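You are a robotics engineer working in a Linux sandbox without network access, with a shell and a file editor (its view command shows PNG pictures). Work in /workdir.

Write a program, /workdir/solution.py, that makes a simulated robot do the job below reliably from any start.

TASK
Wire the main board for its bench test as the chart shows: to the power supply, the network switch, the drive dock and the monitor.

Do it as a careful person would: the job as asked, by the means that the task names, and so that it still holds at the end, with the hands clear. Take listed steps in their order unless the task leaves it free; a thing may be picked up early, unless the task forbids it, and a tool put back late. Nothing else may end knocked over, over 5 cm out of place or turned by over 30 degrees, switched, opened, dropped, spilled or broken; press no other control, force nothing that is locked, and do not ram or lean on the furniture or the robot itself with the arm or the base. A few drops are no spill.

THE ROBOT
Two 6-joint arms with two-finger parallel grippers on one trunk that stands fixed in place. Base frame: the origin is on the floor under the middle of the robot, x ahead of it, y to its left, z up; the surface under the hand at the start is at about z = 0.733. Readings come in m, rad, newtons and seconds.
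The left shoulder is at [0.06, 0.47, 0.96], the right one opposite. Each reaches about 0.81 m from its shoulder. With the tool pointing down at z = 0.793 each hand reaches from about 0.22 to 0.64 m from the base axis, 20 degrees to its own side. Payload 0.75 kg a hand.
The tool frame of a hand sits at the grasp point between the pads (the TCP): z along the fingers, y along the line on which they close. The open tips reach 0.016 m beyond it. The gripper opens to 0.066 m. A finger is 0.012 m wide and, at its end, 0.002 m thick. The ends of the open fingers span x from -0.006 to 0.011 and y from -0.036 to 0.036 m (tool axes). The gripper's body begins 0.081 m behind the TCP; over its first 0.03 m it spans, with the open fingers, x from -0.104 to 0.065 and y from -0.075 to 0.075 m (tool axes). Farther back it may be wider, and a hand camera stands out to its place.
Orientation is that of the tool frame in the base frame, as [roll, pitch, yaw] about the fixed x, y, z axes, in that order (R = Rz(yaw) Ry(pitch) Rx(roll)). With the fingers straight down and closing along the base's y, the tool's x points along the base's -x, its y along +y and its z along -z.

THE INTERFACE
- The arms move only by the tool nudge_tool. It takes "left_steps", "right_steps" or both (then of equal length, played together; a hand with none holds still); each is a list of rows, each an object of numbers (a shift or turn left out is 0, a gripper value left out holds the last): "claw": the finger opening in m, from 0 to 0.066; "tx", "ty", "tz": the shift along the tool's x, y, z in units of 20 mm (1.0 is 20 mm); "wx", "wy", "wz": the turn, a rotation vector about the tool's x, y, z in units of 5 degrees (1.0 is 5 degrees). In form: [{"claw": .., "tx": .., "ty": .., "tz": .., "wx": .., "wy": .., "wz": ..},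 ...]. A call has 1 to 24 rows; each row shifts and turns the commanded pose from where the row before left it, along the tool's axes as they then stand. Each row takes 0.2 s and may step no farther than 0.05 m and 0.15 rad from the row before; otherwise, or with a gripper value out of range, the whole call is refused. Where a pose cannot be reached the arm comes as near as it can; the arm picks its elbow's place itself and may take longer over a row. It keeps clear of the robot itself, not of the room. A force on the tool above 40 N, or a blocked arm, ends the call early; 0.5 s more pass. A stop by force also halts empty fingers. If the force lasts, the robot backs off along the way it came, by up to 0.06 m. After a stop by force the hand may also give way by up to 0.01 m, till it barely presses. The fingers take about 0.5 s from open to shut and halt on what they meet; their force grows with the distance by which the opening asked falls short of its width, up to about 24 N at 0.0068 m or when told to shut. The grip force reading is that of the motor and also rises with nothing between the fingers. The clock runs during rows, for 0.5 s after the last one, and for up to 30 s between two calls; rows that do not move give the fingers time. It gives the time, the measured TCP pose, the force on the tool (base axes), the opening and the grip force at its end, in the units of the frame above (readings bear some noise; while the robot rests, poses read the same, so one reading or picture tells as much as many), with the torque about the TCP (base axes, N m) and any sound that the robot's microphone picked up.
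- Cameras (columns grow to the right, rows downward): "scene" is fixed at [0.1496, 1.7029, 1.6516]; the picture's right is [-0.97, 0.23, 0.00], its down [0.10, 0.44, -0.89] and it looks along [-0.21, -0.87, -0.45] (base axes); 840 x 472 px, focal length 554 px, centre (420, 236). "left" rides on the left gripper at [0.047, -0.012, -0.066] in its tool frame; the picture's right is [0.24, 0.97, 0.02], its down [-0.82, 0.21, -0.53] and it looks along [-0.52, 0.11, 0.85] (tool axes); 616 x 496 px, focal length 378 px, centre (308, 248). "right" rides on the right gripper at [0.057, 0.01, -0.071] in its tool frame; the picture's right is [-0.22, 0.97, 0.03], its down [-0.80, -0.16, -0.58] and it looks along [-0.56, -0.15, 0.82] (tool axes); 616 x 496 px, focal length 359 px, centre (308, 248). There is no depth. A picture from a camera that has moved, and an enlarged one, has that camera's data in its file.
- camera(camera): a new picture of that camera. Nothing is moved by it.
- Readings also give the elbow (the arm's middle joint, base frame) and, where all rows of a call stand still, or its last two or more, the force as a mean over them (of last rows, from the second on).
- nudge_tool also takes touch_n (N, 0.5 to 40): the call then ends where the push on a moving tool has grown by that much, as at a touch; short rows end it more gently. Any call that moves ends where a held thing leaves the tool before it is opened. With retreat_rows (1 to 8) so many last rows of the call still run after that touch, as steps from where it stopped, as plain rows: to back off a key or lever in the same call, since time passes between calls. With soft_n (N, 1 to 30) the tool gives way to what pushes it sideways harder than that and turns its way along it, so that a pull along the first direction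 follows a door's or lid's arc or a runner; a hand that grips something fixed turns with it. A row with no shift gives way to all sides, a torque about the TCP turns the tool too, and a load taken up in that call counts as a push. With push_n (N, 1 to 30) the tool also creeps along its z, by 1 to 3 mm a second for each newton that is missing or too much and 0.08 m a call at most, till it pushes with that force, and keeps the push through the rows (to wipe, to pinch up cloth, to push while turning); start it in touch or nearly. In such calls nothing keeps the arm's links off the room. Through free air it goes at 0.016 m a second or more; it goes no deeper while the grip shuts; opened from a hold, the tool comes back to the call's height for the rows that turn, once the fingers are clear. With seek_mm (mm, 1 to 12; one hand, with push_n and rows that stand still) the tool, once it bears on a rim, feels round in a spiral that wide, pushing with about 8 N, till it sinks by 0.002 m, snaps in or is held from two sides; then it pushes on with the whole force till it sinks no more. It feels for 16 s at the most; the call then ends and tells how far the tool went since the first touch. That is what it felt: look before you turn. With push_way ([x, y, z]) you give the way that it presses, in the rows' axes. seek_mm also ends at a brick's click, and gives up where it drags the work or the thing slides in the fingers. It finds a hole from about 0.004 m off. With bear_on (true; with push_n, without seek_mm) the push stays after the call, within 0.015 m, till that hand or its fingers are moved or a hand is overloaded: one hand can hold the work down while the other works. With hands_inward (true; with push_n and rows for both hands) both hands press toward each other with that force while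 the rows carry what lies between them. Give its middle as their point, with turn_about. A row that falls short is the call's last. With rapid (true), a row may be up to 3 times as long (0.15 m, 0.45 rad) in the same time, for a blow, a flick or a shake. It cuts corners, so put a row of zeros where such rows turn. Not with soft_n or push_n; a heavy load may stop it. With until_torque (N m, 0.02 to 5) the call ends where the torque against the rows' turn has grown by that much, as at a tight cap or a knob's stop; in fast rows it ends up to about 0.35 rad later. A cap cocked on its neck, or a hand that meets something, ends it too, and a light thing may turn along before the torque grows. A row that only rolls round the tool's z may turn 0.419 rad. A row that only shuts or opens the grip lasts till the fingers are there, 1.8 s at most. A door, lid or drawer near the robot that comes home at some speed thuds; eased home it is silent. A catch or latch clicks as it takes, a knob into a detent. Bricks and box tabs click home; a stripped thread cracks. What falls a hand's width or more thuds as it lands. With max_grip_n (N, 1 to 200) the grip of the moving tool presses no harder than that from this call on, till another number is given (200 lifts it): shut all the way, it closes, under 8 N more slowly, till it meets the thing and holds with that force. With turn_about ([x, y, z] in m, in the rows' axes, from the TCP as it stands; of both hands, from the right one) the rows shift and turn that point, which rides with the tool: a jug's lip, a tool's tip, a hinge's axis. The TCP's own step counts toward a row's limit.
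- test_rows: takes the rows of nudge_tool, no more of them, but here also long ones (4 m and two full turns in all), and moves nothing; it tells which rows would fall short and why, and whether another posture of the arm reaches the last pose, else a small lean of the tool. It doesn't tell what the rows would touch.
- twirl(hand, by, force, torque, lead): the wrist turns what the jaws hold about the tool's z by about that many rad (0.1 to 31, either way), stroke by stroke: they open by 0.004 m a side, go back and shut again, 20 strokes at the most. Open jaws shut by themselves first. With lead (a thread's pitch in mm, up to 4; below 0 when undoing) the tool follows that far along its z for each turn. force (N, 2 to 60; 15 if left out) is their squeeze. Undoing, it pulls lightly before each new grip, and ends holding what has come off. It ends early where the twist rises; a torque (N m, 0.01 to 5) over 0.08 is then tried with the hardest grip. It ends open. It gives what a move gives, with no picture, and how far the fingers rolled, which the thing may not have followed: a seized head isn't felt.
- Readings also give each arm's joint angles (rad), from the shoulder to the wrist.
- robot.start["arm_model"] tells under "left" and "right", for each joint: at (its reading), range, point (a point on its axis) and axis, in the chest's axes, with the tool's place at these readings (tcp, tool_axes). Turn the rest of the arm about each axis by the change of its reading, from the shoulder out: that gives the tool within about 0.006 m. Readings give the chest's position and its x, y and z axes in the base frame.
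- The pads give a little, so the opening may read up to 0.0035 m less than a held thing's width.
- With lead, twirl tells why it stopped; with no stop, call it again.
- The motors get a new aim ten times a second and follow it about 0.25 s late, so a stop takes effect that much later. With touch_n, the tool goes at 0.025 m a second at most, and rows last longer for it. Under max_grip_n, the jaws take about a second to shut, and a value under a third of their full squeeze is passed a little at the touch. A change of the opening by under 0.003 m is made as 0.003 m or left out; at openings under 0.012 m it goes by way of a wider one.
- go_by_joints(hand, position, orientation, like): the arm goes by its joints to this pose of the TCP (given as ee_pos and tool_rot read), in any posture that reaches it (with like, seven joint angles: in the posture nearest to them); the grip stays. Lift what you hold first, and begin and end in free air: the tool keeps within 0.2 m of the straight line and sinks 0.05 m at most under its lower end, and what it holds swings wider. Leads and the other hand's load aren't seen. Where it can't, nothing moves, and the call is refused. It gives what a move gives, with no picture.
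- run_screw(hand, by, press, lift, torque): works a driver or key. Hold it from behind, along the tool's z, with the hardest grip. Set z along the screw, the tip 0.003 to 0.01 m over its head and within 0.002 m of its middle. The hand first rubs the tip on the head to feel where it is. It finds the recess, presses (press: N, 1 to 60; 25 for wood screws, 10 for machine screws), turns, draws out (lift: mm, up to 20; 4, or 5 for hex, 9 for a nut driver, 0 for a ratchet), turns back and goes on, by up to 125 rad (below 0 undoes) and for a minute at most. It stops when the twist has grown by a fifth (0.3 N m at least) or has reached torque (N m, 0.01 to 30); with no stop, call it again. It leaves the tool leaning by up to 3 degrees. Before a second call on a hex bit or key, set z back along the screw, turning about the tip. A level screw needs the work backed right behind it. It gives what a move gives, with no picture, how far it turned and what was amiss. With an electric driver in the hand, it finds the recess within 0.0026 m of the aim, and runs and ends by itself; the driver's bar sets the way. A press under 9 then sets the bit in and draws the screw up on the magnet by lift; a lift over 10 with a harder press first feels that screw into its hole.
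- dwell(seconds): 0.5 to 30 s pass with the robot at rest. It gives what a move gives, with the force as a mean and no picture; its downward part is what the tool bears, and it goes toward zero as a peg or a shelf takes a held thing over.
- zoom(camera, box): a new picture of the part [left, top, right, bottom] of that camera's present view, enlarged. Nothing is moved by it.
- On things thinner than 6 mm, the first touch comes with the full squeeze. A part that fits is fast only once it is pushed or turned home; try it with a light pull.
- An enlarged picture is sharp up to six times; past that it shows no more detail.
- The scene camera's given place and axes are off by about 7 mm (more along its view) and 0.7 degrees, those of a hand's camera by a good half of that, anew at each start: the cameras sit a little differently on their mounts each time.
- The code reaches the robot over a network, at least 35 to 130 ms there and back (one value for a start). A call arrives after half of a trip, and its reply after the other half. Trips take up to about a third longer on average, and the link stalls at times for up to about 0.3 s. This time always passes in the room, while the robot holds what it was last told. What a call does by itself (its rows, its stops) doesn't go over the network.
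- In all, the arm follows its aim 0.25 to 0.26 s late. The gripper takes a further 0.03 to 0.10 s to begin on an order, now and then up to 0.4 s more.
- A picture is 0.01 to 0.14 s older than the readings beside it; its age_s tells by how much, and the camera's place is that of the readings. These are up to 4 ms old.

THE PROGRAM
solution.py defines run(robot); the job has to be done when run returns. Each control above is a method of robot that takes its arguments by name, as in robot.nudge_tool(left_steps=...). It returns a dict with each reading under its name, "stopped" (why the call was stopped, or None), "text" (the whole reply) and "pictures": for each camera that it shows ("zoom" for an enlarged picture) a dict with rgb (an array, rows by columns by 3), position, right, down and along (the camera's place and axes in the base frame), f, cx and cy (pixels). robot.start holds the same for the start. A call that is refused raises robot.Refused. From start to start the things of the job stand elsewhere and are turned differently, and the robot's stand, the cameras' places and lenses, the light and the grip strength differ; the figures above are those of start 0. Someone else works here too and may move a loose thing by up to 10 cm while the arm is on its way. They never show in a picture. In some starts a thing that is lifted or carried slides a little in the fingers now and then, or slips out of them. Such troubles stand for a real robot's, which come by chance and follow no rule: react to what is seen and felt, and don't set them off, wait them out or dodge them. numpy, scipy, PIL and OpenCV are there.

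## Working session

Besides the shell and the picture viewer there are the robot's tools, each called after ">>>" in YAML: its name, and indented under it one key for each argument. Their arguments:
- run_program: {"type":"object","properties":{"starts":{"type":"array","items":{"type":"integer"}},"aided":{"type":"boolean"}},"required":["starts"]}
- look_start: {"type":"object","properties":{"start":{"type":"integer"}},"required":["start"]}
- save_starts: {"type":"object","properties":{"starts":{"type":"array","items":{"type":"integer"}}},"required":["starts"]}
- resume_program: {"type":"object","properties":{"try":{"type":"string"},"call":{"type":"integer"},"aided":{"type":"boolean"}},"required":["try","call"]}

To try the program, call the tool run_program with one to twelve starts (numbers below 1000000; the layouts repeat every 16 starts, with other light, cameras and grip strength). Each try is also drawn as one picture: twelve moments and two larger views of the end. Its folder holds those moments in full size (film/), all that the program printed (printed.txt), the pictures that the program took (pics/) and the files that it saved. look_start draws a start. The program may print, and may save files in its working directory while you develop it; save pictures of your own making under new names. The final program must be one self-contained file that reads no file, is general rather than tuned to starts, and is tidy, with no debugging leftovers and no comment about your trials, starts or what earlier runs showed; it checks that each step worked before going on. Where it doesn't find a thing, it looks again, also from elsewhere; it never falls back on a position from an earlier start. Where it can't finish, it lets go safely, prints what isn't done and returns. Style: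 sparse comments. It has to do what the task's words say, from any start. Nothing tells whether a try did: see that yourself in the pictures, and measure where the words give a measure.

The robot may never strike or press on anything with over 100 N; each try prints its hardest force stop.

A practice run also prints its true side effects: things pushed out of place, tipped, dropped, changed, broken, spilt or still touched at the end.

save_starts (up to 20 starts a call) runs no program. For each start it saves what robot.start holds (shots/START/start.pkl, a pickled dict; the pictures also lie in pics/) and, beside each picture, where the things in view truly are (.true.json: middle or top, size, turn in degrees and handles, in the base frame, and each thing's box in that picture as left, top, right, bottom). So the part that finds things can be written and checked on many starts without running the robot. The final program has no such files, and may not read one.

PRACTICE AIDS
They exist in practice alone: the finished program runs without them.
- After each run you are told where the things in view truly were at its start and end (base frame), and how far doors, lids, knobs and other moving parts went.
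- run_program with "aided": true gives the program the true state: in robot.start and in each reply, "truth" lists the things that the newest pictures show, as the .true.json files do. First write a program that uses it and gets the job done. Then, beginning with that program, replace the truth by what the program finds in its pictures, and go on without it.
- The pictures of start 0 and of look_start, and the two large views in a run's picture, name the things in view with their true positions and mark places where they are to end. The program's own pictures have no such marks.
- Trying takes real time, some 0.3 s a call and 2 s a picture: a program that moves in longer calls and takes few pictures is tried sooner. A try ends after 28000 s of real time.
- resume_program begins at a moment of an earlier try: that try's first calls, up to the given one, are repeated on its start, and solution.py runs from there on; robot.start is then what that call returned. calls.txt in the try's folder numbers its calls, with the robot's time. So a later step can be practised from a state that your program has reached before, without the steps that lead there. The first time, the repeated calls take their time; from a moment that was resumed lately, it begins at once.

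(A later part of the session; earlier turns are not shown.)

```bash
cd /workdir && sed -n 1,520p src/50_job.py
```

```text
# ---------------------------------------------------------------- the job

UP = np.array([0.0, 0.0, 1.0])
End = namedtuple("End", "name colour")
Grasp = namedtuple("Grasp", "cost arm grip opening squared")
ENDS = [End(name, colour) for colour in ("yellow", "blue", "red", "white") for name in ("board", CHART[colour].device)]
# The outer leads have to cross the inner ones to reach the board; they go on top.
CROSSES = {End("board", "red"): "yellow", End("board", "white"): "blue"}
SLIDING = (2, 0.7, 0.05, 0.1, 0.05, 0.5)  # slack of a plug that can only have moved lengthwise


class Setback(Exception):
    """A step did not work; the plug is tried afresh."""


def around(T, xs, ys, zs):
    return apply(T, np.array(list(itertools.product(xs, ys, zs))) * MM)


def raised(T, height):
    return shift(z=height) @ T


def levelled(T):
    return upright(T[:3, 3], heading_of(T))


def apart(A, B):
    return norm(middle_of(A) - middle_of(B))


class Job(Bench):
    def __init__(self, robot):
        super().__init__(robot)
        self.loose = {}  # where the plug for each socket was last seen lying
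        self.ajar = {}  # how far a plug that sticks in its socket is from home
        self.trails = {name: [] for name in PANELS}
        self.tries, self.shifted = Counter(), Counter()
        self.carrier = self.held = self.pressing = None

    # ------------------------------------------------------------ moving about

    def gap_to_other(self, arm, T, opening, its_pose=None):
        other = arm.other
        its_pose = other.pose if its_pose is None else its_pose
        if norm(its_pose[:3, 3] - T[:3, 3]) > 0.5:
            return 0.2
        mine = ((arm.body(T, opening), 0), (arm.forearm(T), 0.04))
        its = ((other.body(its_pose, other.width), 0), (other.forearm(its_pose), 0.04))
        return min(cKDTree(a).query(b)[0].min() - ra - rb for a, ra in mine for b, rb in its)

    def gap(self, arm, T, opening):
        body = arm.body(T, opening)
        if arm is self.carrier:
            body = np.vstack([body, around(T @ self.held, (12, -40), (-8, 8), (-6,))])
        return min(self.clearance(body).min(), self.clearance(arm.forearm(T)).min() - 0.035)

    def path(self, arm, poses, step):
        postures = [arm.kin.joints(T) for T in [arm.pose, *poses]]
        return [arm.kin.forward(q) for a, b in itertools.pairwise(postures) for q in arm.kin.route(a, b, step)]

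    def travel(self, arm, goal, step=0.025):
        """Goes to the goal, by a higher or nearer way if the straight one passes something too closely."""
        def lifted(T, height, back):
            return shift(-back, 0, max(0, self.table + height - T[2, 3])) @ T

        best = (-1, None)
        for height, back in ((0, 0), (0.1, 0.02), (0.14, 0.04), (0.1, 0.08), (0.19, 0.04), (0.19, 0.1), (0.26, 0.08)):
            way = [lifted(arm.pose, height, back), lifted(goal, height, back), goal] if height else [goal]
            gaps = [min(self.gap(arm, T, arm.width), self.gap_to_other(arm, T, arm.width))
                    for T in [arm.pose, *self.path(arm, way, 0.03)]]
            best = max(best, (min(gaps), way), key=lambda item: item[0])
            if min(gaps) > min(0.018, gaps[0] - 0.002, gaps[-1] - 0.002):
                break
        if height:  #D
            note("travel", arm.hand, height, back, best[0] / MM)  #D
        if arm is self.carrier:
            self.tow(arm, best[1])
        elif not arm.move(*best[1], step=step):
            raise Setback("the arm was stopped on its way")

    def tow(self, arm, poses):
        """Moves a held plug in short stretches; the soft arm falls behind at once if a lead is caught."""
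        for T in self.path(arm, poses, 0.022):
            start = arm.pose
            if not arm.move(T, step=0.012, free=False):
                raise Setback("the arm was stopped on its way")
            if norm((T - arm.pose)[:2, 3]) > 0.003:  #D
                note("  tow", (T - arm.pose)[:3, 3] / MM, (T - start)[:3, 3] / MM)  #D
            if norm((T - arm.pose)[:2, 3]) > 0.006:
                arm.move(start, free=False)
                raise Setback("a lead is caught")

    def rest(self, arm):
        goal = viewpoint(arm, *REST)
        if norm(arm.pose[:3, 3] - goal[:3, 3]) > 0.03:
            self.travel(arm, goal, 0.035)
        if not arm.command_known:
            arm.jump(goal)

    # ------------------------------------------------------------ looking

    def overlook(self, arm, point, heading, pitch, distance):
        """Takes a picture with the point in the part of the view that the fingers leave free."""
        R = tool_turn(heading, pitch)
        ray = arm.mount[:3, :3] @ [0, -0.25, 0.97]
        T = frame(R, point - R @ (arm.mount[:3, 3] + distance * ray))
        opening = arm.width if arm is self.carrier else OPEN
        for _ in range(40):
            far = arm.kin.stretch(T) > 0.85
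            if not (far and arm.strain(T) > 4) and self.gap(arm, T, opening) > 0.02:
                break
            T = shift(-0.007, 0.007 * SIDE[arm.hand] * far, 0.005) @ T
        self.rest(arm.other)
        self.travel(arm, T)
        if arm.width < opening - 0.004:
            arm.claw(opening)
        return arm.look()

    def nearer_arm(self, point):
        return self.arms[int(point[1] < 0)]

    def loose_ends(self, colour):
        ends = [end for end in ENDS if end.colour == colour and end not in self.plugged and end not in self.ajar]
        return sorted(ends, key=lambda end: self.socket(*end)[1, 3])

    def allot(self, colour, plugs):
        """Gives each loose plug of a lead its socket, so that the lead does not cross itself."""
        ends = self.loose_ends(colour)
        plugs = plugs[:len(ends)]
        if len(plugs) < len(ends):
            return False
        left = np.cross(UP, sum(T[:3, 0] for T in plugs) + (0.3, 0, 0))
        self.loose.update(zip(ends, sorted(plugs, key=lambda T: apply(T, (-0.06, 0, 0)) @ left)))
        return True

    def find_plug(self, end):
        known = self.loose.get(end)
        near = apply(self.socket(*end), (-0.12, 0, -0.04)) if known is None else middle_of(known)
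        spots = [apply(self.socket(*e), (-back, side, -0.04)) for e in ENDS if e.name != "board" or e in CROSSES
                 for back, side in ((0.06, 0), (0.18, 0.06), (0.18, -0.06))]
        spots.sort(key=lambda spot: norm(spot - near))
        spots, visited, views, doubtful = [near, near, *spots], [], [], []
        for k in range(16):
            hints = [p for p in map(middle_of, doubtful)
                     if norm(p - near) < 0.15 and all(norm(p - spot) > 0.02 for spot in visited)]
            spot = hints[0] if hints else spots.pop(0)
            visited.append(spot)
            arm = self.nearer_arm(spot)
            heading = -SIDE[arm.hand] * (10, 40, -15)[(k + self.tries[end] - 1) % 3] * DEG
            views.append(self.overlook(arm, spot, heading, 0, 0.24))
            plugs, doubtful = self.loose_plugs(views, end.colour)
            if self.allot(end.colour, plugs):
                return self.loose[end]
            if any(k > 5 or (known is not None and apart(T, known) < 0.012) for T in plugs):
                break
        if not plugs:
            raise Setback("its plug was not found")
        self.loose[end] = min(plugs, key=lambda T: norm(middle_of(T) - near))
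        return self.loose[end]

    def find_panel(self, arm, name):
        """Looks for a device that is not where it was."""
        last = self.panels[name]
        for side, distance in ((0, 0.3), (0.09, 0.3), (-0.09, 0.3), (0, 0.38)):
            heading = np.clip(heading_of(last), -0.6, 0.6)
            view = self.overlook(arm, apply(last, (0, side, 0)), heading, 25 * DEG, distance)
            fit = search_panel(view, name, self.table, heading_of(last) + np.array([0, 15, -15, 30, -30]) * DEG)
            if fit:
                self.panels[name] = self.standing(self.in_room(view, fit[0]))
                note("found again", name, mmdeg(offset(last, self.panels[name])))  #D
                if apart(last, self.panels[name]) > 0.03:
                    self.trails[name].clear()
                return
        raise Setback(f"the {name} was not found")

    def measure_panel(self, view, name):
        """Fits a panel that is about where it was. Returns the number of its marks that were seen."""
        fit = fit_panel(view, name, self.in_view(view, self.standing(self.panels[name])), 12, (20, 20, 2, 0.4, 0.4, 5))
        if not fit:
            return 0
        note("  panel", len(fit[1]), mmdeg(offset(self.standing(self.panels[name]), self.in_room(view, fit[0]))))  #D
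        self.panels[name] = self.in_room(view, fit[0])
        return len(fit[1])

    def follow_panel(self, view, name, along, turning):
        """Updates a panel, mostly hidden by the hand, that stayed or else went along with the hand."""
        last = levelled(self.panels[name])
        fits = [fit_panel(view, name, self.in_view(view, frame(p=d) @ last), 4, (3, 3, 0.3, 0.3, 0.3, turning), 2)
                for d in [(0, 0, 0), (*along[:2], 0)][:1 + (norm(along) > 0.0015)]]
        fit = max(filter(None, fits), key=lambda fit: len(fit[1]), default=None)
        if fit:
            self.panels[name] = self.in_room(view, fit[0])
        self.marks = len(fit[1]) if fit else 0  #D
        return bool(fit)

    def see_held(self, view, colour, slack, rear_only=False):
        """The plug's pose in the hand, or None if it is not seen there."""
        arm = view.arm
        if arm.width < 0.6 * CHART[colour].body[1] * MM:
            raise Setback("the plug slipped out of the fingers")
        T, quality = fit_plug(view, colour, self.in_view(view, arm.pose @ self.held), slack, rear_only=rear_only)
        self.quality = quality  #D
        return inv(arm.pose) @ self.in_room(view, T) if quality > 0.4 else None

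    def measure_held(self, view, colour):
        held = self.see_held(view, colour, (4, 1, 4, 0.7, 8, 0.7))
        if held is None:
            raise Setback("the plug is not seen in the fingers")
        note("  in hand", self.quality, mmdeg(offset(self.held, held)))  #D
        self.held = held

    def close_up(self, arm, end):
        return arm.look(np.vstack([around(arm.pose @ self.held, (-42, 0), (-12, 12), (0,)),
                                   around(self.socket(*end), (0,), (-60, 60), (-38, 25))]), 10)

    # ------------------------------------------------------------ choosing

    def in_the_way(self, end, plug):
        """How much a lying plug would be shut in by this end's plug and lead, once they are plugged in."""
        x, y, _ = apply(inv(self.socket(*end)), middle_of(plug)) / MM
        return ramp(abs(y) - np.interp(-x, (70, 95, 140, 170), (52, 32, 28, -10)), 10, -10)

    def next_end(self, limit):
        def trouble(end):
            others = [T for other, T in self.loose.items() if other != end]
            low, high = sorted((self.socket(*end)[1, 3], self.loose.get(end, self.socket(*end))[1, 3]))
            return (3 * sum(self.in_the_way(end, T) for T in others) + sum(low < T[1, 3] < high for T in others)
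                    + 30 * any(other.colour == CROSSES.get(end) for other in todo) + 2 * (self.tries[end] // 3))

        todo = [end for end in ENDS if end not in self.plugged and self.tries[end] < limit]
        return min(todo, key=trouble, default=None)

    def grip_on(self, colour, pitch, skew=0.0):
        """The tool's pose in the frame of a plug that it holds by the sides."""
        R = tool_turn(skew, pitch)
        height = 1.5 + 5 * np.sin(abs(pitch)) - CHART[colour].body[2] * self.scale / 2
        back = (17 + 4 * ramp(pitch, 18 * DEG, 8 * DEG)) * self.scale
        return frame(R, np.array([-back, 0, height]) * MM - R @ FINGERTIP)

    def grasps(self, colour, plug):
        width = CHART[colour].body[1] * MM * self.scale
        options = []
        for arm, pitch, skew in itertools.product(self.arms, range(-10, 45, 5), (0, 15, -15, 30, -30)):
            grip = self.grip_on(colour, pitch * DEG, skew * DEG)
            T, opening = plug @ grip, width + 0.011 + 0.0003 * abs(skew)
            cost = arm.strain(T) + abs(skew) / 8 + ((pitch - 20) / 15) ** 2
            if cost < np.inf and arm.strain(raised(T, 0.06)) < np.inf and (T @ arm.mount)[2, 3] > self.table + 0.028:
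                gap = min(self.gap(arm, raised(T, height), opening) for height in (0, 0.02, 0.04))
                if gap > 0.001:
                    cost += 3 * ramp(gap, 0.01, 0)
                    options.append(Grasp(cost, arm, grip, opening, self.grip_on(colour, pitch * DEG)))
        return sorted(options, key=lambda grasp: grasp.cost)[:30]

    def plugging_cost(self, arm, end, grip):
        socket = self.socket(*end)
        gap = self.gap(arm, socket @ grip, CHART[end.colour].body[1] * MM + 0.006)
        cost = arm.strain(socket @ shift(0.008) @ grip) + 0.5 * arm.strain(socket @ shift(-0.045) @ grip)
        if end.name != "board":
            cost += min(arm.strain(socket @ shift(0.07) @ grip), 8) / 2
        return cost + 3 * ramp(gap, 0.008, 0) if gap > 0.001 else np.inf

    def lying(self, colour, point, heading):
        return upright((*point[:2], self.table + CHART[colour].body[2] / 2 * MM * self.scale), heading)

    def crowding(self, end, place, sockets):
        nearest = min((apart(place, T) for other, T in self.loose.items() if other != end), default=1)
        room = self.clearance(around(place, (10, -15), (0,), (12,))).min()
        return (5 * ramp(nearest, 0.06, 0.03) + 10 * ramp(room, 0.025, 0.005)
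                + 6 * sum(self.in_the_way(other, place) for other in sockets if other != end))

    def plans_to_plug(self, end, plug):
        """Grasps that serve for plugging in, and those with a place from which the plug is taken anew."""
        grasps = self.grasps(end.colour, plug)
        plans = [(g.cost + self.plugging_cost(g.arm, end, g.squared), g, None) for g in grasps]
        if end not in self.ajar and all(plan[0] > 7 for plan in plans):
            socket = self.socket(*end)
            finals = [(arm, self.grip_on(end.colour, p * DEG)) for arm in self.arms for p in range(5, 40, 5)]
            finals = [(self.plugging_cost(arm, end, grip), arm, grip) for arm, grip in finals]
            for back, side, swing in itertools.product((0.07, 0.1, 0.13), (0, 0.03, -0.03), (0, 0.3, -0.3)):
                place = self.lying(end.colour, apply(socket, (-back, side, 0)), heading_of(socket) + swing)
                then = min(cost + arm.strain(place @ grip) for cost, arm, grip in finals) + abs(swing)
                then += 5 * apart(place, plug) + self.crowding(end, place, self.plugged) + 5 * (1 + self.shifted[end])
                plans += [(g.cost + g.arm.strain(place @ g.squared) + then, g, place) for g in grasps[:6]]
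        return plans

    def plans_to_clear(self, end, plug):
        """Grasps with a place where the plug is out of the way of the other leads."""
        grasps, plans = self.grasps(end.colour, plug)[:6], []
        outward = self.socket(CHART[end.colour].device if end in CROSSES else end.name, end.colour)[1, 3]
        for back, side in itertools.product((0, 0.025, 0.05, 0.075), np.arange(-0.12, 0.121, 0.012)):
            place = self.lying(end.colour, plug[:2, 3] + (-back, side), heading_of(plug) / 2)
            cost = self.crowding(end, place, set(ENDS) - set(CROSSES) | self.plugged)
            cost += 25 * apart(place, plug) + 20 * abs(place[1, 3] - outward)
            plans += [(g.cost + g.arm.strain(place @ g.squared) + cost, g, place) for g in grasps]
        return plans

    def choose(self, plans):
        cost, grasp, place = min(plans, key=lambda plan: plan[0], default=(np.inf, None, None))
        if cost == np.inf:
            raise Setback("the plug lies where it cannot be taken")
        note("plan", grasp.arm.hand, "cost", cost, "pitch", np.arccos(-grasp.grip[2, 2]) / DEG,  #D
             "open", grasp.opening / MM, "place " + xyh(place) if place is not None else "")  #D
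        return grasp, place

    # ------------------------------------------------------------ taking and laying down

    def refit_lying(self, arm, colour, plug):
        view = arm.look(around(plug, (-50, 20), (-22, 22), (0,)))
        slack = (5, 5, 5, 0.1 if colour == "red" else 6, 5, 8)
        mask = colour_masks(view, self.mat_colour(view))[colour]
        T, quality = fit_plug(view, colour, self.in_view(view, plug), slack, 4, mask=mask)
        found = self.in_room(view, T)
        note("  lying", quality, mmdeg(offset(plug, found)))  #D
        if quality < 0.5:
            raise Setback("the plug is no longer where it was seen")
        middle, flat = middle_of(found), found[2, 2] > np.cos(4 * DEG)
        above = middle[2] - self.lying(colour, middle, 0)[2, 3]
        if above < 0 or (flat and above < 0.003):
            ray = middle - view.pose[:3, 3]
            middle = middle - ray * (above - np.clip(above / 2, -0.0005, 0.0005)) / ray[2]
        return (upright(middle, heading_of(found)) if flat else frame(found[:3, :3], middle)) @ shift(15 * MM)

    def hover(self, grasp, plug):
        self.rest(grasp.arm.other)
        grasp.arm.claw(grasp.opening)
        self.travel(grasp.arm, raised(plug @ grasp.grip, 0.07))
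        grasp.arm.move(raised(plug @ grasp.grip, 0.04))

    def close_on(self, grasp, colour, plug):
        arm = grasp.arm
        arm.settle(plug @ grasp.grip, 1.2 * MM, 3)
        note("  down", mmdeg(offset(plug, arm.pose @ inv(grasp.grip))))  #D
        if arm.pose[2, 3] - (plug @ grasp.grip)[2, 3] > 0.0045:
            raise Setback("the fingers did not get down beside the plug")
        arm.claw(0)
        across = apply(inv(arm.pose), middle_of(plug)) * (1, 0, 1)
        axis = (arm.pose[:3, :3].T @ plug[:3, 0]) * (1, 0, 1)
        axis /= norm(axis)
        self.carrier = arm
        self.held = frame(np.c_[axis, (0, 1, 0), np.cross(axis, (0, 1, 0))], across) @ shift(15 * MM)
        note("  width", arm.width / MM - CHART[colour].body[1] * self.scale)  #D
        if not -2.3 < arm.width / MM - CHART[colour].body[1] * self.scale < 0.5:
            raise Setback("the fingers did not close on the plug's sides")

    def pick(self, grasp, colour, plug):
        arm, grip = grasp.arm, grasp.grip
        self.hover(grasp, plug)
        for _ in range(3):
            before, plug = plug, self.refit_lying(arm, colour, plug)
            if arm.pose[2, 3] - (plug @ grip)[2, 3] < 0.025 and apart(plug, before) < 0.003:
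                break
            arm.settle(raised(plug @ grip, 0.017), 1.5 * MM)
        self.close_on(grasp, colour, plug)
        arm.move(raised(arm.pose, 0.03), step=0.01)
        self.measure_held(arm.look(around(arm.pose @ self.held, (-45, 10), (-15, 15), (0,))), colour)

    def carry(self, arm, goal):
        """Brings the held plug over a pose, above the leads that are already plugged in."""
        height = self.table + 0.078
        plug = arm.pose @ self.held
        if plug[2, 3] < height - 0.01:
            self.travel(arm, raised(plug, height - plug[2, 3]) @ shift(-0.015) @ inv(self.held))
        self.travel(arm, raised(goal, max(0, height - goal[2, 3])) @ inv(self.held))

    def lay_down(self, arm, place):
        arm.move(raised(place, 0.012) @ inv(self.held), step=0.012, free=False)
        arm.settle(place @ inv(self.held), 1.5 * MM, 2)
        self.let_go(arm)

    def let_go(self, arm):
        arm.claw(min(OPEN, arm.width + 0.011))
        self.carrier = None
        clear = raised(arm.pose @ shift(z=-0.012), 0.015)
        arm.move(clear, raised(clear @ shift(z=-0.02), max(0.02, self.table + 0.07 - clear[2, 3])), step=0.01)

    # ------------------------------------------------------------ holding a device

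    def plan_hold(self, arm, end, busy):
        """A pose in which this arm presses the device down while the other one works at the poses busy."""
        name, sockets = end.name, sockets_of(end.name)
        if name == "board":
            spots = [(15, y, 54.5) for colour, y in sockets.items() if colour != end.colour]
            spots += [(48, y, 31) for y in (-108, -56, 0, 56, 108)]
        else:
            spots = [(x, y, PANELS[name].size[2]) for x in (20, 38) for y in (-30, 0, 30)]
        options = []
        for (x, y, z), swing, pitch, roll in itertools.product(spots, (0, 20, -20, -40), (25, 40, 50, 60),
                                                               range(-135, 136, 45)):
            point = apply(self.panels[name], np.array([x, y, z - SOCKET_Z]) * MM * self.scale)
            out = point - arm.kin.shoulder
            R = tool_turn(np.arctan2(out[1], out[0]) + SIDE[arm.hand] * swing * DEG, pitch * DEG)
            R = R @ turn([0, 0, roll * DEG])
            T = frame(R, point - R @ FINGERTIP + abs(5 * MM * R[2, 0]) * UP)
            cost = arm.strain(raised(T, -0.015)) + arm.strain(raised(T, 0.04)) / 2
            options.append((cost + abs(y - sockets[end.colour]) / 40 + pitch / 40 + abs(roll) / 150 + (z < 40), T))
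        for cost, T in sorted(options, key=lambda item: item[0]):
            if cost > 12:
                break
            body = arm.body(T, 0)
            body = body[np.linalg.norm(body - apply(T, FINGERTIP), axis=1) > 0.03]
            if self.clearance(body).min() > 0.004 and all(
                    self.gap_to_other(arm, raised(T, height), 0, pose) > 0.02 for pose in busy for height in (0, 0.03)):
                note("hold", cost, apply(inv(self.panels[name]) @ T, FINGERTIP) / MM, arm.posture(T))  #D
                return T
        return None

    def hold(self, arm, T):
        arm.claw(0)
        self.travel(arm, raised(T, 0.03) @ shift(z=-0.06), 0.03)
        self.pressing = (arm, T)
        arm.move(raised(T, 0.03))
        arm.settle(raised(T, 0.008), 2 * MM, 2)
        force = 0.0
        for _ in range(14):
            height = arm.pose[2, 3] - T[2, 3] - 0.004
            more = arm.bear(raised(T, height), -force * UP, -UP)
            if more is None or height < -0.016 or force + more > 20:
                break
            force = max(0, force + more)
        note("  pressing", force, more, mmdeg(offset(T, arm.pose)), arm.force)  #D

    def end_hold(self):
        if self.pressing:
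            (arm, T), self.pressing = self.pressing, None
            arm.move(raised(T, 0.03), raised(T, 0.03) @ shift(z=-0.06), step=0.012)
            self.rest(arm)

    # ------------------------------------------------------------ plugging in

    def approach(self, arm, end):
        """Brings the plug in front of its socket and measures where the device stands now."""
        inward = -0.028 * np.sign(sockets_of(end.name)[end.colour])
        for _ in range(3):
            for back, side, up in ((0.06, inward, 0.034), (0.07, 0, 0.015), (0.07, -inward or 0.02, 0.034)):
                goal = self.socket(*end) @ shift(-back, side, up)
                if apart(goal, arm.pose @ self.held) > 0.05:
                    self.carry(arm, goal)
                if apart(goal, arm.pose @ self.held) > 0.008:
                    self.tow(arm, [goal @ inv(self.held)])
                view = arm.look()
                self.measure_held(view, end.colour)
                if self.measure_panel(view, end.name):
                    return
            self.find_panel(arm, end.name)
        raise Setback(f"the {end.name} is not seen from in front of its socket")

    def line_up(self, arm, end):
        tip = CHART[end.colour].tip * MM * self.scale
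        gaps = [0.025, 0.011]
        for k in range(14):
            gap = gaps.pop(0) if gaps else 0.004 - 0.0012 * (k % 2)
            if not arm.move(levelled(self.socket(*end)) @ shift(-tip - gap) @ inv(self.held), step=0.007):
                break
            view = self.close_up(arm, end)
            seen = self.follow_panel(view, end.name, (0, 0), 1) or self.measure_panel(view, end.name)
            if gap > 0.01:
                self.measure_held(view, end.colour)
                if not seen and gap > 0.02:
                    raise Setback(f"the {end.name} is no longer where it was")
            else:
                now = self.see_held(view, end.colour, SLIDING, True)
                if now is None or apart(now, self.held) > 0.0012:
                    note("  moved in hand", self.quality, now is None or mmdeg(offset(self.held, now)))  #D
                    gaps = [0.011]
            miss = offset(levelled(self.socket(*end)), arm.pose @ self.held @ shift(tip))
            note("  line", self.quality, self.marks, mmdeg(miss))  #D
            if not gaps and miss[0] > -0.006 and norm(miss[1:3]) < 0.9 * MM and norm(miss[3:]) < 2 * DEG:
                return
        raise Setback("the plug could not be lined up")

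    def row_heading(self):
        """The way that the row of devices faces, and with it the rail behind them."""
        middles = np.array([apply(panel, (0.065, 0, 0)) for panel in self.panels.values()])
        return -np.arctan(np.polyfit(middles[:, 1], middles[:, 0], 1)[0])

    def lean(self, arm, end, aim, force, way, depth):
        """One step with the plug in its socket. Returns the force that was lacking and the plug's new depth."""
        start = arm.pose @ self.held
        more = arm.bear(aim @ shift(offset(levelled(self.socket(*end)), start)[0]) @ inv(self.held), force, way)
        view = self.close_up(arm, end)
        along = (arm.pose @ self.held - start)[:2, 3]
        if not self.follow_panel(view, end.name, along, 3) and not self.pressing and depth > -0.005:
            self.panels[end.name] = shift(*along) @ self.panels[end.name]
        now = self.see_held(view, end.colour, SLIDING, True)
        slip = 0 if now is None else offset(self.held, now)[0]
        inside = offset(levelled(self.socket(*end)), arm.pose @ self.held @ shift(slip * (norm(force) > 14)))
        note("  %s %.0f" % ("f" if way @ aim[:3, 0] > 0 else "pull", force @ way + (more or 0)),  #D
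             (aim[:3, :3].T @ arm.force).round().astype(int), self.quality, self.marks, mmdeg(inside)[[0, 1, 2, 4, 5]],  #D
             "dev", mmdeg(offset(self.trails[end.name][0], self.panels[end.name]))[[0, 1, 5]],  #D
             "slip", slip / MM)  #D
        return more, inside[0]

    def push_home(self, arm, end):
        """Pushes until the plug snaps in, following the device if it slides back to the rail. False at the rim."""
        tip, trail = CHART[end.colour].tip * MM * self.scale, self.trails[end.name]
        first, square = levelled(self.socket(*end)), self.row_heading()
        force, step, depth, snapped = 0.0, 0.003, -tip, False
        for _ in range(80):
            socket = levelled(self.socket(*end))
            trail.append(levelled(self.panels[end.name]))
            askew = wrap(heading_of(socket) - square)
            steer = np.sign(askew) * ramp(abs(askew), 15 * DEG, 25 * DEG)
            steer *= apart(first, socket) > 0.004 and not self.pressing and not snapped
            aim = socket @ upright((step * (1 - 0.7 * abs(steer)), 0.004 * steer, 0), -0.035 * steer)
            more, depth = self.lean(arm, end, aim, socket[:3, :2] @ (force, 3 * steer), socket[:3, 0], depth)
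            if snapped:
                return True
            snapped = "snap" in arm.reply["text"]
            if more is None or force + more > 29 or norm(arm.force) > 36:
                break
            if depth < 1.0 * MM - tip and (force + more > 10 or offset(first, self.socket(*end))[0] > 0.006):
                return False
            force = max(0, force + 0.8 * more)
            step = 0.0045 if apart(socket, self.socket(*end)) > 0.003 else 0.003 if force < 18 else 0.002
        if snapped or depth > -1.1 * MM:
            return True
        raise Setback("the plug did not go home")
```

```bash
cd /workdir && sed -n 520,680p src/50_job.py
```

```text
        raise Setback("the plug did not go home")

    def draw_back(self, arm, end):
        """Brings a device that has slid far back along its trail, by a light pull. False if the plug came loose."""
        def astray(panel):
            d = offset(trail[0] @ shift(0.065), panel @ shift(0.065))
            return max(norm(d[:2]) / 0.05, abs(d[5]) / (30 * DEG))

        trail, force = self.trails[end.name], 0.0
        to_socket = inv(self.panels[end.name]) @ self.socket(*end)
        for _ in range(60 * (astray(self.panels[end.name]) > 0.85)):
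            panel = levelled(self.panels[end.name])
            if astray(panel) < 0.75:
                break
            while len(trail) > 1 and (apart(panel, trail[-1]) < 0.015 or astray(trail[-1]) > astray(panel)):
                trail.pop()
            d = offset(panel @ to_socket, trail[-1] @ to_socket) * (1, 1, 0, 0, 0, 1)
            way = panel[:3, :3] @ d[:3] / norm(d[:3])
            more, depth = self.lean(arm, end, moved(panel @ to_socket, d * 0.004 / norm(d[:3])), force * way, way, 0)
            if "pop" in arm.reply["text"] or depth < -3 * MM:
                return False
            if more is None or force + more > 15:
                break
            force = max(0, force + 0.8 * more)
        return True

    def plug_in(self, arm, end):
        started = self.ajar.pop(end, None) is not None
        if not started:
            self.approach(arm, end)
            self.tow(arm, [self.socket(*end) @ shift(-0.05, 0, 0.02) @ inv(self.held)])
        busy = [self.socket(*end) @ shift(x) @ inv(self.held) for x in (-0.035, 0.008)] + [arm.pose]
        hold = self.plan_hold(arm.other, end, busy)
        if hold is not None:
            self.hold(arm.other, hold)
        for k in range(3):
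            if k or not started:
                self.line_up(arm, end)
            if self.push_home(arm, end):
                break
        else:
            raise Setback("the plug met the rim of its socket")
        if not self.pressing and not self.draw_back(arm, end) and not self.push_home(arm, end):
            raise Setback("the plug came out again")
        arm.play([arm.q - arm.lag(arm.q, 0)])
        self.plugged.add(end)
        self.loose.pop(end, None)
        self.let_go(arm)
        self.end_hold()

    # ------------------------------------------------------------ the order of work

    def put_away(self, end):
        """After a setback: lays down what is held and clears both hands."""
        if self.carrier:
            arm = self.carrier
            plug = arm.pose @ self.held
            if arm.width > 0.004 and plug[2, 3] > self.table + 0.02:
                if self.clearance(plug[:3, 3]) < 0.025:
                    arm.move(plug @ shift(-0.035) @ inv(self.held), step=0.005, free=False)
                    plug = arm.pose @ self.held
                self.end_hold()
                places = [self.lying(end.colour, apply(plug, (-back, side, 0)), heading_of(plug))
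                          for back in (0, 0.03, 0.06) for side in (0, 0.025, -0.025, 0.05, -0.05)]
                place = min(places, key=lambda T: self.crowding(end, T, self.plugged) + 40 * apart(T, plug)
                            + min(arm.strain(T @ inv(self.held)), 20))
                arm.move(raised(place, 0.06) @ inv(self.held), step=0.012, free=False)
                self.lay_down(arm, place)
                plug = place
            else:
                self.let_go(arm)
            self.loose[end] = self.lying(end.colour, plug[:3, 3], heading_of(plug))
        self.end_hold()
        for arm in self.arms:
            if arm.pose[2, 3] < self.table + 0.07:
                arm.move(raised(arm.pose, self.table + 0.09 - arm.pose[2, 3]), step=0.012)

    def attempt(self, end):
        blockers = [other for other, T in self.loose.items()
                    if other != end and self.shifted[other] < 3 and self.in_the_way(end, T) > 0.4]
        clearing = bool(blockers) and end not in self.ajar
        end = blockers[0] if clearing else end
        (self.shifted if clearing else self.tries)[end] += 1
        note("=====", "clear" if clearing else "", *end)  #D
        try:
            for arm in self.arms:
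                if not arm.command_known:
                    self.rest(arm)
            if end in self.ajar:
                plug = levelled(self.socket(*end)) @ shift(self.ajar[end])
                grasp, place = self.choose(self.plans_to_plug(end, plug))
                self.hover(grasp, plug)
                self.close_on(grasp, end.colour, plug)
            else:
                plug = self.find_plug(end)
                grasp, place = self.choose((self.plans_to_clear if clearing else self.plans_to_plug)(end, plug))
                self.pick(grasp, end.colour, plug)
            if place is None:
                self.plug_in(grasp.arm, end)
            else:
                self.carry(grasp.arm, place)
                self.lay_down(grasp.arm, place)
                self.loose[end] = place
                self.shifted[end] += not clearing
        except Setback as setback:
            note("SETBACK", setback)  #D
            self.put_away(end)

    def inspect(self, end):
        """Looks whether the plug is home in this socket."""
        arm = self.nearer_arm(self.socket(*end)[:3, 3])
        for swing in (0, 15, -15):
            socket = self.socket(*end)
            view = self.overlook(arm, apply(socket, (-0.01, 0, 0)), heading_of(socket) + swing * DEG, 12 * DEG, 0.2)
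            if self.measure_panel(view, end.name):
                break
            self.find_panel(arm, end.name)
        else:
            raise Setback(f"the {end.name} could not be checked")
        socket = levelled(self.socket(*end))
        view = arm.look(around(socket, (-55, 5), (-20, 20), (0,)))
        T, quality = max((fit_plug(view, end.colour, self.in_view(view, socket @ shift(x)), (3, 1, 0.05, 0.1, 0.05, 2),
                                   rear_only=True) for x in (0, -0.005, -0.01)), key=lambda fit: fit[1])
        depth = offset(socket, self.in_room(view, T))[0]
        note("inspect", *end, quality, mmdeg(offset(socket, self.in_room(view, T))))  #D
        self.plugged.discard(end)
        if quality > 0.45 and depth > -2 * MM:
            self.plugged.add(end)
        elif quality > 0.45:
            self.ajar[end] = depth

    def work(self):
        if not self.survey():
            raise Setback("not found: " + ", ".join(sorted(set(PANELS) - set(self.panels))))
        for colour in CHART:
            self.allot(colour, self.loose_plugs(self.views, colour)[0])
        for limit in (5, 7, 9):
            while end := self.next_end(limit):
                self.attempt(end)
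            for end in sorted(self.plugged, key=lambda end: self.socket(*end)[1, 3]):
                self.inspect(end)
            if len(self.plugged) == len(ENDS):
                break


def run(robot):
    job = Job(robot)
    try:
        job.work()
    except (Setback, robot.Refused) as trouble:
        print("Stopped:", trouble)
    for arm in job.arms:
        job.rest(arm)
    for end in ENDS:
        if end not in job.plugged:
            print(f"Not done: the {end.colour} lead is not plugged into the {end.name}.")
    note("PLUGGED", len(job.plugged), dict(job.tries).values())  #D
```

```bash
cd /workdir && cat src/10_panel.py src/20_plug.py
```

```text
# ---------------------------------------------------------------- pictures

class View:
    def __init__(self, picture):
        self.rgb = np.asarray(picture["rgb"], np.float32)
        self.f = picture["f"]
        self.K = np.array([[self.f, 0, picture["cx"] - 0.5], [0, self.f, picture["cy"] - 0.5], [0, 0, 1]])
        axes = np.array([picture["right"], picture["down"], picture["along"]], float).T
        self.pose = frame(Rotation.from_matrix(axes).as_matrix(), picture["position"])
        self.grey = self.rgb.min(axis=2)
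        self.arm, self.q, self.plugs = None, None, {}

    def project(self, T, points):
        c = apply(T, points)
        return c[..., :2] / np.maximum(c[..., 2:], 1e-3) * self.f + self.K[:2, 2]

    def inside(self, uv, margin=0):
        return np.all((uv >= margin) & (uv <= np.array(self.grey.shape[::-1]) - 1 - margin), axis=-1)

    def jacobian(self, T, points):
        """Pixel motion of the points per shift and turn of T in its own axes."""
        c = apply(T, points)
        by_point = np.zeros((len(c), 2, 3))
        by_point[:, 0, 0] = by_point[:, 1, 1] = self.f / c[:, 2]
        by_point[:, :, 2] = -self.f * c[:, :2] / c[:, 2:] ** 2
        by_shift = by_point @ T[:3, :3]
        return np.concatenate([by_shift, np.cross(points[:, None], by_shift)], axis=2)

    def face_on(self, T, corner, size, step):
        """The plane x = 0 of T as seen from the front; corner is the y, z of its first pixel."""
        H = self.K @ np.c_[-T[:3, 1] * step, -T[:3, 2] * step, apply(T, (0, *corner))]
        shrink = step * self.f / max(T[2, 3], 0.03)
        grey = cv2.GaussianBlur(self.grey, (0, 0), 0.4 * shrink) if shrink > 1.2 else self.grey
        return cv2.warpPerspective(grey, H, size, flags=cv2.INTER_LINEAR | cv2.WARP_INVERSE_MAP,
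                                   borderMode=cv2.BORDER_REPLICATE)


def robust_step(J, error, spread, T, prior, slack):
    """One Gauss-Newton step on pixel errors, pulled toward a prior pose that has this slack in mm and degrees."""
    w = 1 / (1 + (error / (2.5 * spread)) ** 2) ** 2 / spread ** 2
    stiff = 1 / (np.repeat([MM, DEG], 3) * slack) ** 2
    normal = (J.T * w) @ J + np.diag(stiff)
    return moved(T, np.linalg.solve(normal, (J.T * w) @ error + stiff * offset(T, prior)))


def blur(image, sigma):
    return cv2.GaussianBlur(image, (0, 0), sigma)


def vertex(a, b, c):
    return np.clip(0.5 * (a - c) / (a - 2 * b + c - 1e-9), -1, 1)


# ---------------------------------------------------------------- panels

def sockets_of(name):
    return {c: lead.board_y if name == "board" else 0 for c, lead in CHART.items()
            if name in ("board", lead.device)}


@functools.cache
def panel_image(name, step):
    """Drawing of a panel at step mm a pixel, the y, z of its first pixel, and its marks."""
    (_, width, height), words = PANELS[name]
    y0, z0 = width / 2 - 2, height - SOCKET_Z - 2
    y, z = np.meshgrid(np.arange(y0, -y0 - 0.1, -0.25), np.arange(z0, 1.9 - SOCKET_Z, -0.25))
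    ground = {"supply": 1.0, "switch": 0.15}.get(name, 0.03)
    image = np.full(y.shape, ground, np.float32)
    lettering = cv2.imdecode(np.frombuffer(base64.b64decode(LETTERING), np.uint8), cv2.IMREAD_GRAYSCALE) > 0
    column = sum(8 * w + 1 for n in list(PANELS)[:list(PANELS).index(name)] for _, _, w in PANELS[n].words)
    marks = []
    for wy, wz, w in words:
        r, c = round(4 * (z0 - wz - 6)), round(4 * (y0 - wy - w))
        image[r:r + 49, c:c + 8 * w + 1][lettering[:, column:column + 8 * w + 1]] = name != "supply"
        column += 8 * w + 1
        marks += [(v, wz, 5, 6) for v in np.linspace(wy - w + 5, wy + w - 5, round((w - 5) / 2.5) + 1)]
    for colour, sy in sockets_of(name).items():
        w, h = np.divide(CHART[colour].hole, 2)
        d = np.hypot(y - sy, z) - w if colour == "red" else np.maximum(abs(y - sy) - w, abs(z) - h)
        if name == "board":
            image[(abs(y - sy) < 13) & (abs(z) < 10.5)] = 0.6
        for edge, value in ((0.6, 0.75), (0, 0.0)):
            image += np.clip(0.5 + 4 * (edge - d), 0, 1) * (value - image)
        marks.append((sy, 0, w + 2.5, h + 2.5))
    if name == "supply":
        image[(abs(y) < 40.7) & (z > 38) & (z < 76)] = 0.1
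    pick = round(step * 4)
    return blur(image, 0.9 * pick)[::pick, ::pick].copy(), (y0, z0), marks


def match_marks(view, name, T, step, reach):
    image, (y0, z0), marks = panel_image(name, step)
    r = round(reach / step)
    size = (image.shape[1] + 2 * r, image.shape[0] + 2 * r)
    seen = blur(view.face_on(T, ((y0 + r * step) * MM, (z0 + r * step) * MM), size, step * MM), 0.8)
    coarse = T[2, 3] / view.f / (step * MM)
    image = blur(image, 0.7 * coarse) if coarse > 0.7 else image
    points, found = [], []
    for y, z, w, h in marks:
        if not view.inside(view.project(T, np.array([(0, y - w, z - h), (0, y + w, z + h)]) * MM)).all():
            continue
        c0, c1, r0, r1 = (round(v / step) for v in (y0 - y - w, y0 - y + w, z0 - z - h, z0 - z + h))
        score = cv2.matchTemplate(seen[r0:r1 + 2 * r + 1, c0:c1 + 2 * r + 1], image[r0:r1 + 1, c0:c1 + 1],
                                  cv2.TM_CCOEFF_NORMED)
        _, best, _, (c, k) = cv2.minMaxLoc(score)
        if best > 0.75 and 0 < c < 2 * r and 0 < k < 2 * r:
            dy, dz = c - r + vertex(*score[k, c - 1:c + 2]), k - r + vertex(*score[k - 1:k + 2, c])
            points.append((0.27 if z else 0, y, z))
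            found.append((0, y - dy * step, z - dz * step))
    return np.reshape(points, (-1, 3)) * MM, np.reshape(found, (-1, 3)) * MM


def fit_panel(view, name, guess, reach=8, slack=(50, 50, 50, 10, 10, 10), least=6):
    """Pose of a panel in the camera (nominal scale) with its matched points and pixels, or None."""
    if guess[2, 3] < 0.04:
        return None
    T = guess
    fine = 0.25 if T[2, 3] / view.f < 0.45 * MM else 0.5
    for step, span in ((0.5, reach), (0.5, 3), (fine, 1.5)):
        points, found = match_marks(view, name, T, step, span)
        if len(points) < min(least, 5):
            return None
        d = found - points
        allowed = 0.8 * MM + 0.08 * np.linalg.norm(points - points[:, None], axis=2)
        agree = np.linalg.norm(d - d[:, None], axis=2) < allowed
        keep = agree[agree.sum(axis=1).argmax()]
        points, pixels = points[keep], view.project(T, found[keep])
        for spread in np.array([4, 2, 1, 0.5, 0.25, 0.12]) * MM * view.f / T[2, 3]:
            error = (pixels - view.project(T, points)).ravel()
            T = robust_step(view.jacobian(T, points).reshape(-1, 6), error, max(spread * 0.6, 0.25), T, guess, slack)
    good = np.linalg.norm(pixels - view.project(T, points), axis=1) < max(0.7, 0.25 * MM * view.f / T[2, 3])
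    return (T, points[good], pixels[good]) if good.sum() >= least else None


def search_panel(view, name, table_z, headings):
    """Finds a panel anywhere in a picture, standing on the table about one of these headings."""
    step = 1.25
    image, (y0, z0), marks = panel_image(name, step)
    pattern = image - blur(image, 3)
    camera = view.pose[:3, 3]
    drop = (camera[2] - table_z) / MM - SOCKET_Z
    hits = []
    for heading in headings:
        for distance in 130 * 1.07 ** np.arange(20):
            T = inv(view.pose) @ upright(camera, heading) @ shift(distance * MM, 0, -drop * MM)
            wide, tall = 0.75 * distance, 20 + 0.11 * (distance + drop ** 2 / distance)
            size = (image.shape[1] + round(2 * wide / step), image.shape[0] + round(2 * tall / step))
            seen = view.face_on(T, ((y0 + wide) * MM, (z0 + tall) * MM), size, step * MM)
            seen = blur(np.sqrt(seen), 0.8)
            seen -= blur(seen, 3)
            seen[::2, ::2] += 0.3
            _, best, _, (c, r) = cv2.minMaxLoc(cv2.matchTemplate(seen, pattern, cv2.TM_CCOEFF_NORMED))
            hits.append((best, T @ shift(0, (wide - c * step) * MM, (tall - r * step) * MM)))
    hits.sort(key=lambda hit: -hit[0])
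    for _, T in hits[:8]:
        fit = fit_panel(view, name, T)
        fit = fit and fit_panel(view, name, fit[0])
        if fit and len(fit[1]) >= 0.55 * len(marks) and np.ptp(fit[1][:, 2]) > 0.02:
            return fit
    return None


# ---------------------------------------------------------------- plugs and fingers

# Weights on log R, G, B that rise on a plug, and how far below the plug's own value its edge lies.
TINT = {
    "red": ((1, -1, 0), 0.3, 0.7),
    "yellow": ((0.3, 0.7, -1), 0.35, 0.8),
    "blue": ((-1, 0, 1.25), 0.17, 0.47),
    "white": ((2.2, 0, -1.2), 0.3, 0.7),
}
RELIEF = (10, 4.12, 3.0)
OPEN = 0.066
FINGERTIP = np.array([2.8, 0, 15]) * MM
FINGER_END = np.array([(-10.5, 2.3, -10), (-2.2, 0, 15), (7.8, 0, 15), (7.8, 1.5, 15), (11.8, 10.4, -5)]) * MM


def middle_of(plug):
    return apply(plug, (-15 * MM, 0, 0))


def ring(x, radius, n=36):
    a = np.linspace(0, 2 * np.pi, n, endpoint=False)
    return np.c_[np.full(n, x), radius * np.cos(a), radius * np.sin(a)]


@functools.cache
def plug_parts(colour):
    """Convex point clouds of a plug's body and its strain relief."""
    length, width, height = CHART[colour].body
    arc = np.linspace(0, np.pi / 2, 5)
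    if colour == "red":
        body = np.vstack([ring(x + sign * 0.9 * (np.sin(a) - 1), width / 2 + 0.9 * (np.cos(a) - 1))
                          for x, sign in ((0, 1), (-length, -1)) for a in arc])
    else:
        corner = np.array([(np.sin(a), np.cos(a) * np.cos(b), np.cos(a) * np.sin(b)) for a in arc for b in arc])
        corner = 2 * (corner - 1) + np.array([length, width, height]) / 2
        body = np.vstack([corner * (x, y, z) for x in (1, -1) for y in (1, -1) for z in (1, -1)])
        body[:, 0] -= length / 2
    return body * MM, np.vstack([ring(-length, RELIEF[1]), ring(-length - RELIEF[0], RELIEF[2])]) * MM


def along_path(points, spacing):
    """Evenly spaced points on a polyline, with the direction at each."""
    run = np.r_[0, np.cumsum(np.linalg.norm(np.diff(points, axis=0), axis=1))]
    at = np.arange(spacing / 2, run[-1], spacing)
    k = np.searchsorted(run, at) - 1
    way = (points[k + 1] - points[k]) / (run[k + 1] - run[k])[:, None]
    return points[k] + way * (at - run[k])[:, None], way


def normals_of(view, T, points, way):
    d = view.project(T, points + 0.1 * MM * way) - view.project(T, points)
    return np.c_[d[:, 1], -d[:, 0]] / (np.linalg.norm(d, axis=1, keepdims=True) + 1e-12)


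def plug_outline(view, colour, T):
    """Points on the plug's outline and their outward normals in the picture."""
    clouds = plug_parts(colour)
    pixels = [view.project(T, cloud).astype(np.float32) for cloud in clouds]
    hulls = [cv2.convexHull(uv, returnPoints=False)[:, 0] for uv in pixels]
    margin = 0.8 * MM * view.f / max(T[2, 3], 0.02)
    points, normals = [], []
    for k in (0, 1):
        p, way = along_path(clouds[k][np.r_[hulls[k], hulls[k][0]]], MM)
        other = pixels[1 - k][hulls[1 - k]]
        free = np.array([cv2.pointPolygonTest(other, tuple(uv), True) < -margin for uv in view.project(T, p)])
        if k:
            free &= abs(way[:, 0]) > 0.9
        points.append(p[free])
        normals.append(normals_of(view, T, p, way)[free])
    return np.vstack(points), np.vstack(normals)


def sample(image, uv):
    uv = np.asarray(uv, np.float32)
    return cv2.remap(image, uv[..., 0], uv[..., 1], cv2.INTER_LINEAR, borderMode=cv2.BORDER_REPLICATE)


def find_edges(view, field, uv, normals, reach, sharp=None):
    """Where the field falls along each normal, in pixels from uv, and whether it does."""
    t = np.arange(-round(reach) - 6, round(reach) + 7)
    rays = uv[:, None] + t[:, None] * normals[:, None]
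    profile = sample(field, rays)
    fall = (profile[:, :-4] - profile[:, 4:]) * (0.5 + 0.5 * profile[:, :-4])
    j = (fall[:, 4:-4] * (1 - 0.5 * (t[6:-6] / (reach + 1)) ** 2)).argmax(axis=1) + 4
    rows = np.arange(len(uv))
    found = (fall[rows, j] > 0.22) & view.inside(uv, 3)
    if sharp is not None:
        colours = sample(sharp, rays)
        fall = np.linalg.norm(colours[:, 1:-3] - colours[:, 3:-1], axis=2)
        j = j - 2 + fall[rows[:, None], j[:, None] + np.arange(-2, 3)].argmax(axis=1)
    return t[j + 2] + vertex(fall[rows, j - 1], fall[rows, j], fall[rows, j + 1]), found


def ramp(value, zero, one):
    return np.clip((value - zero) / (one - zero), 0, 1)


def plug_field(view, colour, T):
    """1 where the picture has the colour of the plug that is thought to be at T, else 0."""
    weights, near, far = TINT[colour]
    logs = np.log(blur(view.rgb, 0.8) + 15)
    tint = logs @ np.float32(weights)
    length, _, height = CHART[colour].body
    spots = np.array([[(-x * length, y, height / 2) for x in np.linspace(0.2, 0.85, 8)] for y in (-3, 0, 3)])
    uv = view.project(T, spots * MM)
    own = np.percentile(sample(tint, uv), 60)
    if colour in ("red", "yellow"):
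        near, far = near * max(1, own / 1.1), far * max(1, own / 1.1)
    field = ramp(tint, own - far, own - near)
    if colour == "white":
        warmth = logs[..., 0] - logs[..., 2]
        field *= ramp(warmth - np.median(sample(warmth, uv)), 0.5, 0.25)
    return field.astype(np.float32)


def fit_plug(view, colour, guess, slack, reach=3, rear_only=False, mask=0):
    """Pose of a plug in the camera (nominal scale) and the share of its outline that was found.

    Near a socket only the rear is of use, because the front merges with its reflection.
    """
    T = guess
    sharp = blur(view.rgb, 0.7)
    for stage, span in enumerate((reach, reach, reach * 0.7, 1.5, 1.5, 1.0, 0.7, 0.7)):
        if T[2, 3] < 0.03:
            return guess, 0.0
        if stage in (0, 3):
            field = np.maximum(plug_field(view, colour, T), mask if colour == "white" else 0)
        per_mm = view.f * MM / T[2, 3]
        points, normals = plug_outline(view, colour, T)
        if rear_only:
            points, normals = (part[points[:, 0] < -0.011] for part in (points, normals))
        error, found = find_edges(view, field, view.project(T, points), normals, max(2.5, span * per_mm),
                                  sharp if stage > 3 else None)
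        J = np.einsum("nk,nkj->nj", normals, view.jacobian(T, points))
        T = robust_step(J[found], error[found], max(0.6, 0.2 * span * per_mm), T, guess, slack)
    return T, float(np.mean(found & (abs(error) < max(1.0, 0.3 * per_mm))))


def colour_masks(view, mat):
    """Soft masks of the four lead colours, judged against the colour of the mat."""
    r, g, b = np.moveaxis(np.log(blur(view.rgb, 0.8) + 12) - np.log(mat + 12), 2, 0)
    warm, green = r - b, g - (r + b) / 2
    masks = {
        "red": np.minimum(ramp(r - g, 0.45, 0.75), ramp(green, -0.05, -0.2)),
        "yellow": np.minimum(ramp(g - b, 0.5, 0.8), ramp(r - g, -0.1, 0.05)),
        "blue": np.minimum(ramp(warm, -0.2, -0.45), ramp(b, -0.9, -0.6)),
        "white": np.min([ramp(r + 1.2 * warm, 0.35, 0.65), ramp(warm, 0.02, 0.1), ramp(warm, 0.7, 0.55),
                         ramp(r, -0.1, 0.1)], axis=0),
    }
    return {colour: mask.astype(np.float32) for colour, mask in masks.items()}


def best_cover(view, colour, mask, poses, shifts):
    """Of these poses, each tried with these shifts (camera axes), the one whose outline suits the mask."""
    best = (-1, None)
    for T in poses:
        points, normals = plug_outline(view, colour, T)
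        uv = view.project(np.eye(4), apply(T, points)[::2] + shifts[:, None])
        out = normals[::2] * 2 * MM * view.f / T[2, 3]
        score = (sample(mask, uv - out) - 0.8 * sample(mask, uv + out)).mean(axis=1)
        if score.max() > best[0]:
            best = (score.max(), frame(p=shifts[score.argmax()]) @ T)
    return best


def lying_plugs(view, camera, table_z, colour, mask, allowed):
    """World poses (nominal scale) of the plugs of one colour that lie on the table, with their quality."""
    length, width, height = CHART[colour].body
    z = table_z + height / 2 * MM
    corner = camera[:2, 3] + 0.2 * camera[:2, 2] - 0.3
    to_camera = inv(camera)
    H = view.K @ np.c_[to_camera[:3, :2] * MM, apply(to_camera, (*corner, z))]
    top = cv2.warpPerspective(mask, H, (600, 600), flags=cv2.INTER_LINEAR | cv2.WARP_INVERSE_MAP)
    thick = cv2.distanceTransform((top > 0.5).astype(np.uint8), cv2.DIST_L2, 5)
    thickest = cv2.dilate(thick, np.ones((15, 15)))
    rows, columns = np.nonzero((thick > 0.33 * width) & (thick > thickest - 1) & (thickest < 20))
    spots = np.c_[corner + np.c_[columns, rows] * MM, np.full(len(rows), z)][np.argsort(-thick[rows, columns])]
    spots = spots[allowed(spots) & (apply(to_camera, spots)[:, 2] > 0.06)]
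    steps = np.arange(-12, 13, 2) * MM
    shifts = np.array([(x, y, 0) for x in steps for y in steps]) @ camera[:3, :3]
    plugs = []
    for _ in range(12):
        if not len(spots):
            break
        poses = [to_camera @ upright(spots[0], a * DEG) @ shift(length / 2 * MM) for a in range(0, 360, 10)]
        score, T = best_cover(view, colour, mask, poses, shifts)
        spots = spots[np.linalg.norm(spots - spots[0], axis=1) > 0.014]
        if score < 0.4:
            continue
        T, quality = fit_plug(view, colour, T, (5, 5, 0.5, 1.5, 1, 8), mask=mask)
        if quality > 0.45 or score > 0.55:
            plug = camera @ T
            local = apply(inv(plug), spots) / MM
            spots = spots[(abs(local[:, 0] + length / 2 + 4) > length / 2 + 8) | (abs(local[:, 1]) > width / 2 + 3)]
            plugs.append((plug, quality))
    return plugs


def fit_fingers(view, bright, guess, opening):
    """Pose of the tool in the camera, from the dark fingertips in front of the brightest background seen."""
    field = ramp(np.log(blur(bright, 0.8) + 15), np.log(55), np.log(135)).astype(np.float32)
    path = FINGER_END + (0, opening / 2, 0)
    points, way = (np.vstack(part) for part in zip(along_path(path[::-1], MM), along_path(path * (1, -1, 1), MM)))
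    normals = -normals_of(view, guess, points, way)
    steps = np.arange(-9, 9.1, 1) * MM
    shifts = np.array([(x, y, z) for x in steps for y in steps for z in steps[::3]])
    uv = view.project(np.eye(4), apply(guess, points) + shifts[:, None])
    score = (sample(field, uv + 4 * normals) - sample(field, uv - 4 * normals)).mean(axis=1)
    T = frame(p=shifts[score.argmax()]) @ guess
    for span in (8, 6, 4, 3, 3):
        error, found = find_edges(view, 1 - field, view.project(T, points), normals, span, np.dstack([bright] * 2))
        J = np.einsum("nk,nkj->nj", normals, view.jacobian(T, points))
        T = robust_step(J[found], error[found], 0.25 * span, T, guess, (3, 3, 3, 0.1, 0.1, 0.1))
    return T, float(np.mean(found & (abs(error) < 1.5)))
```

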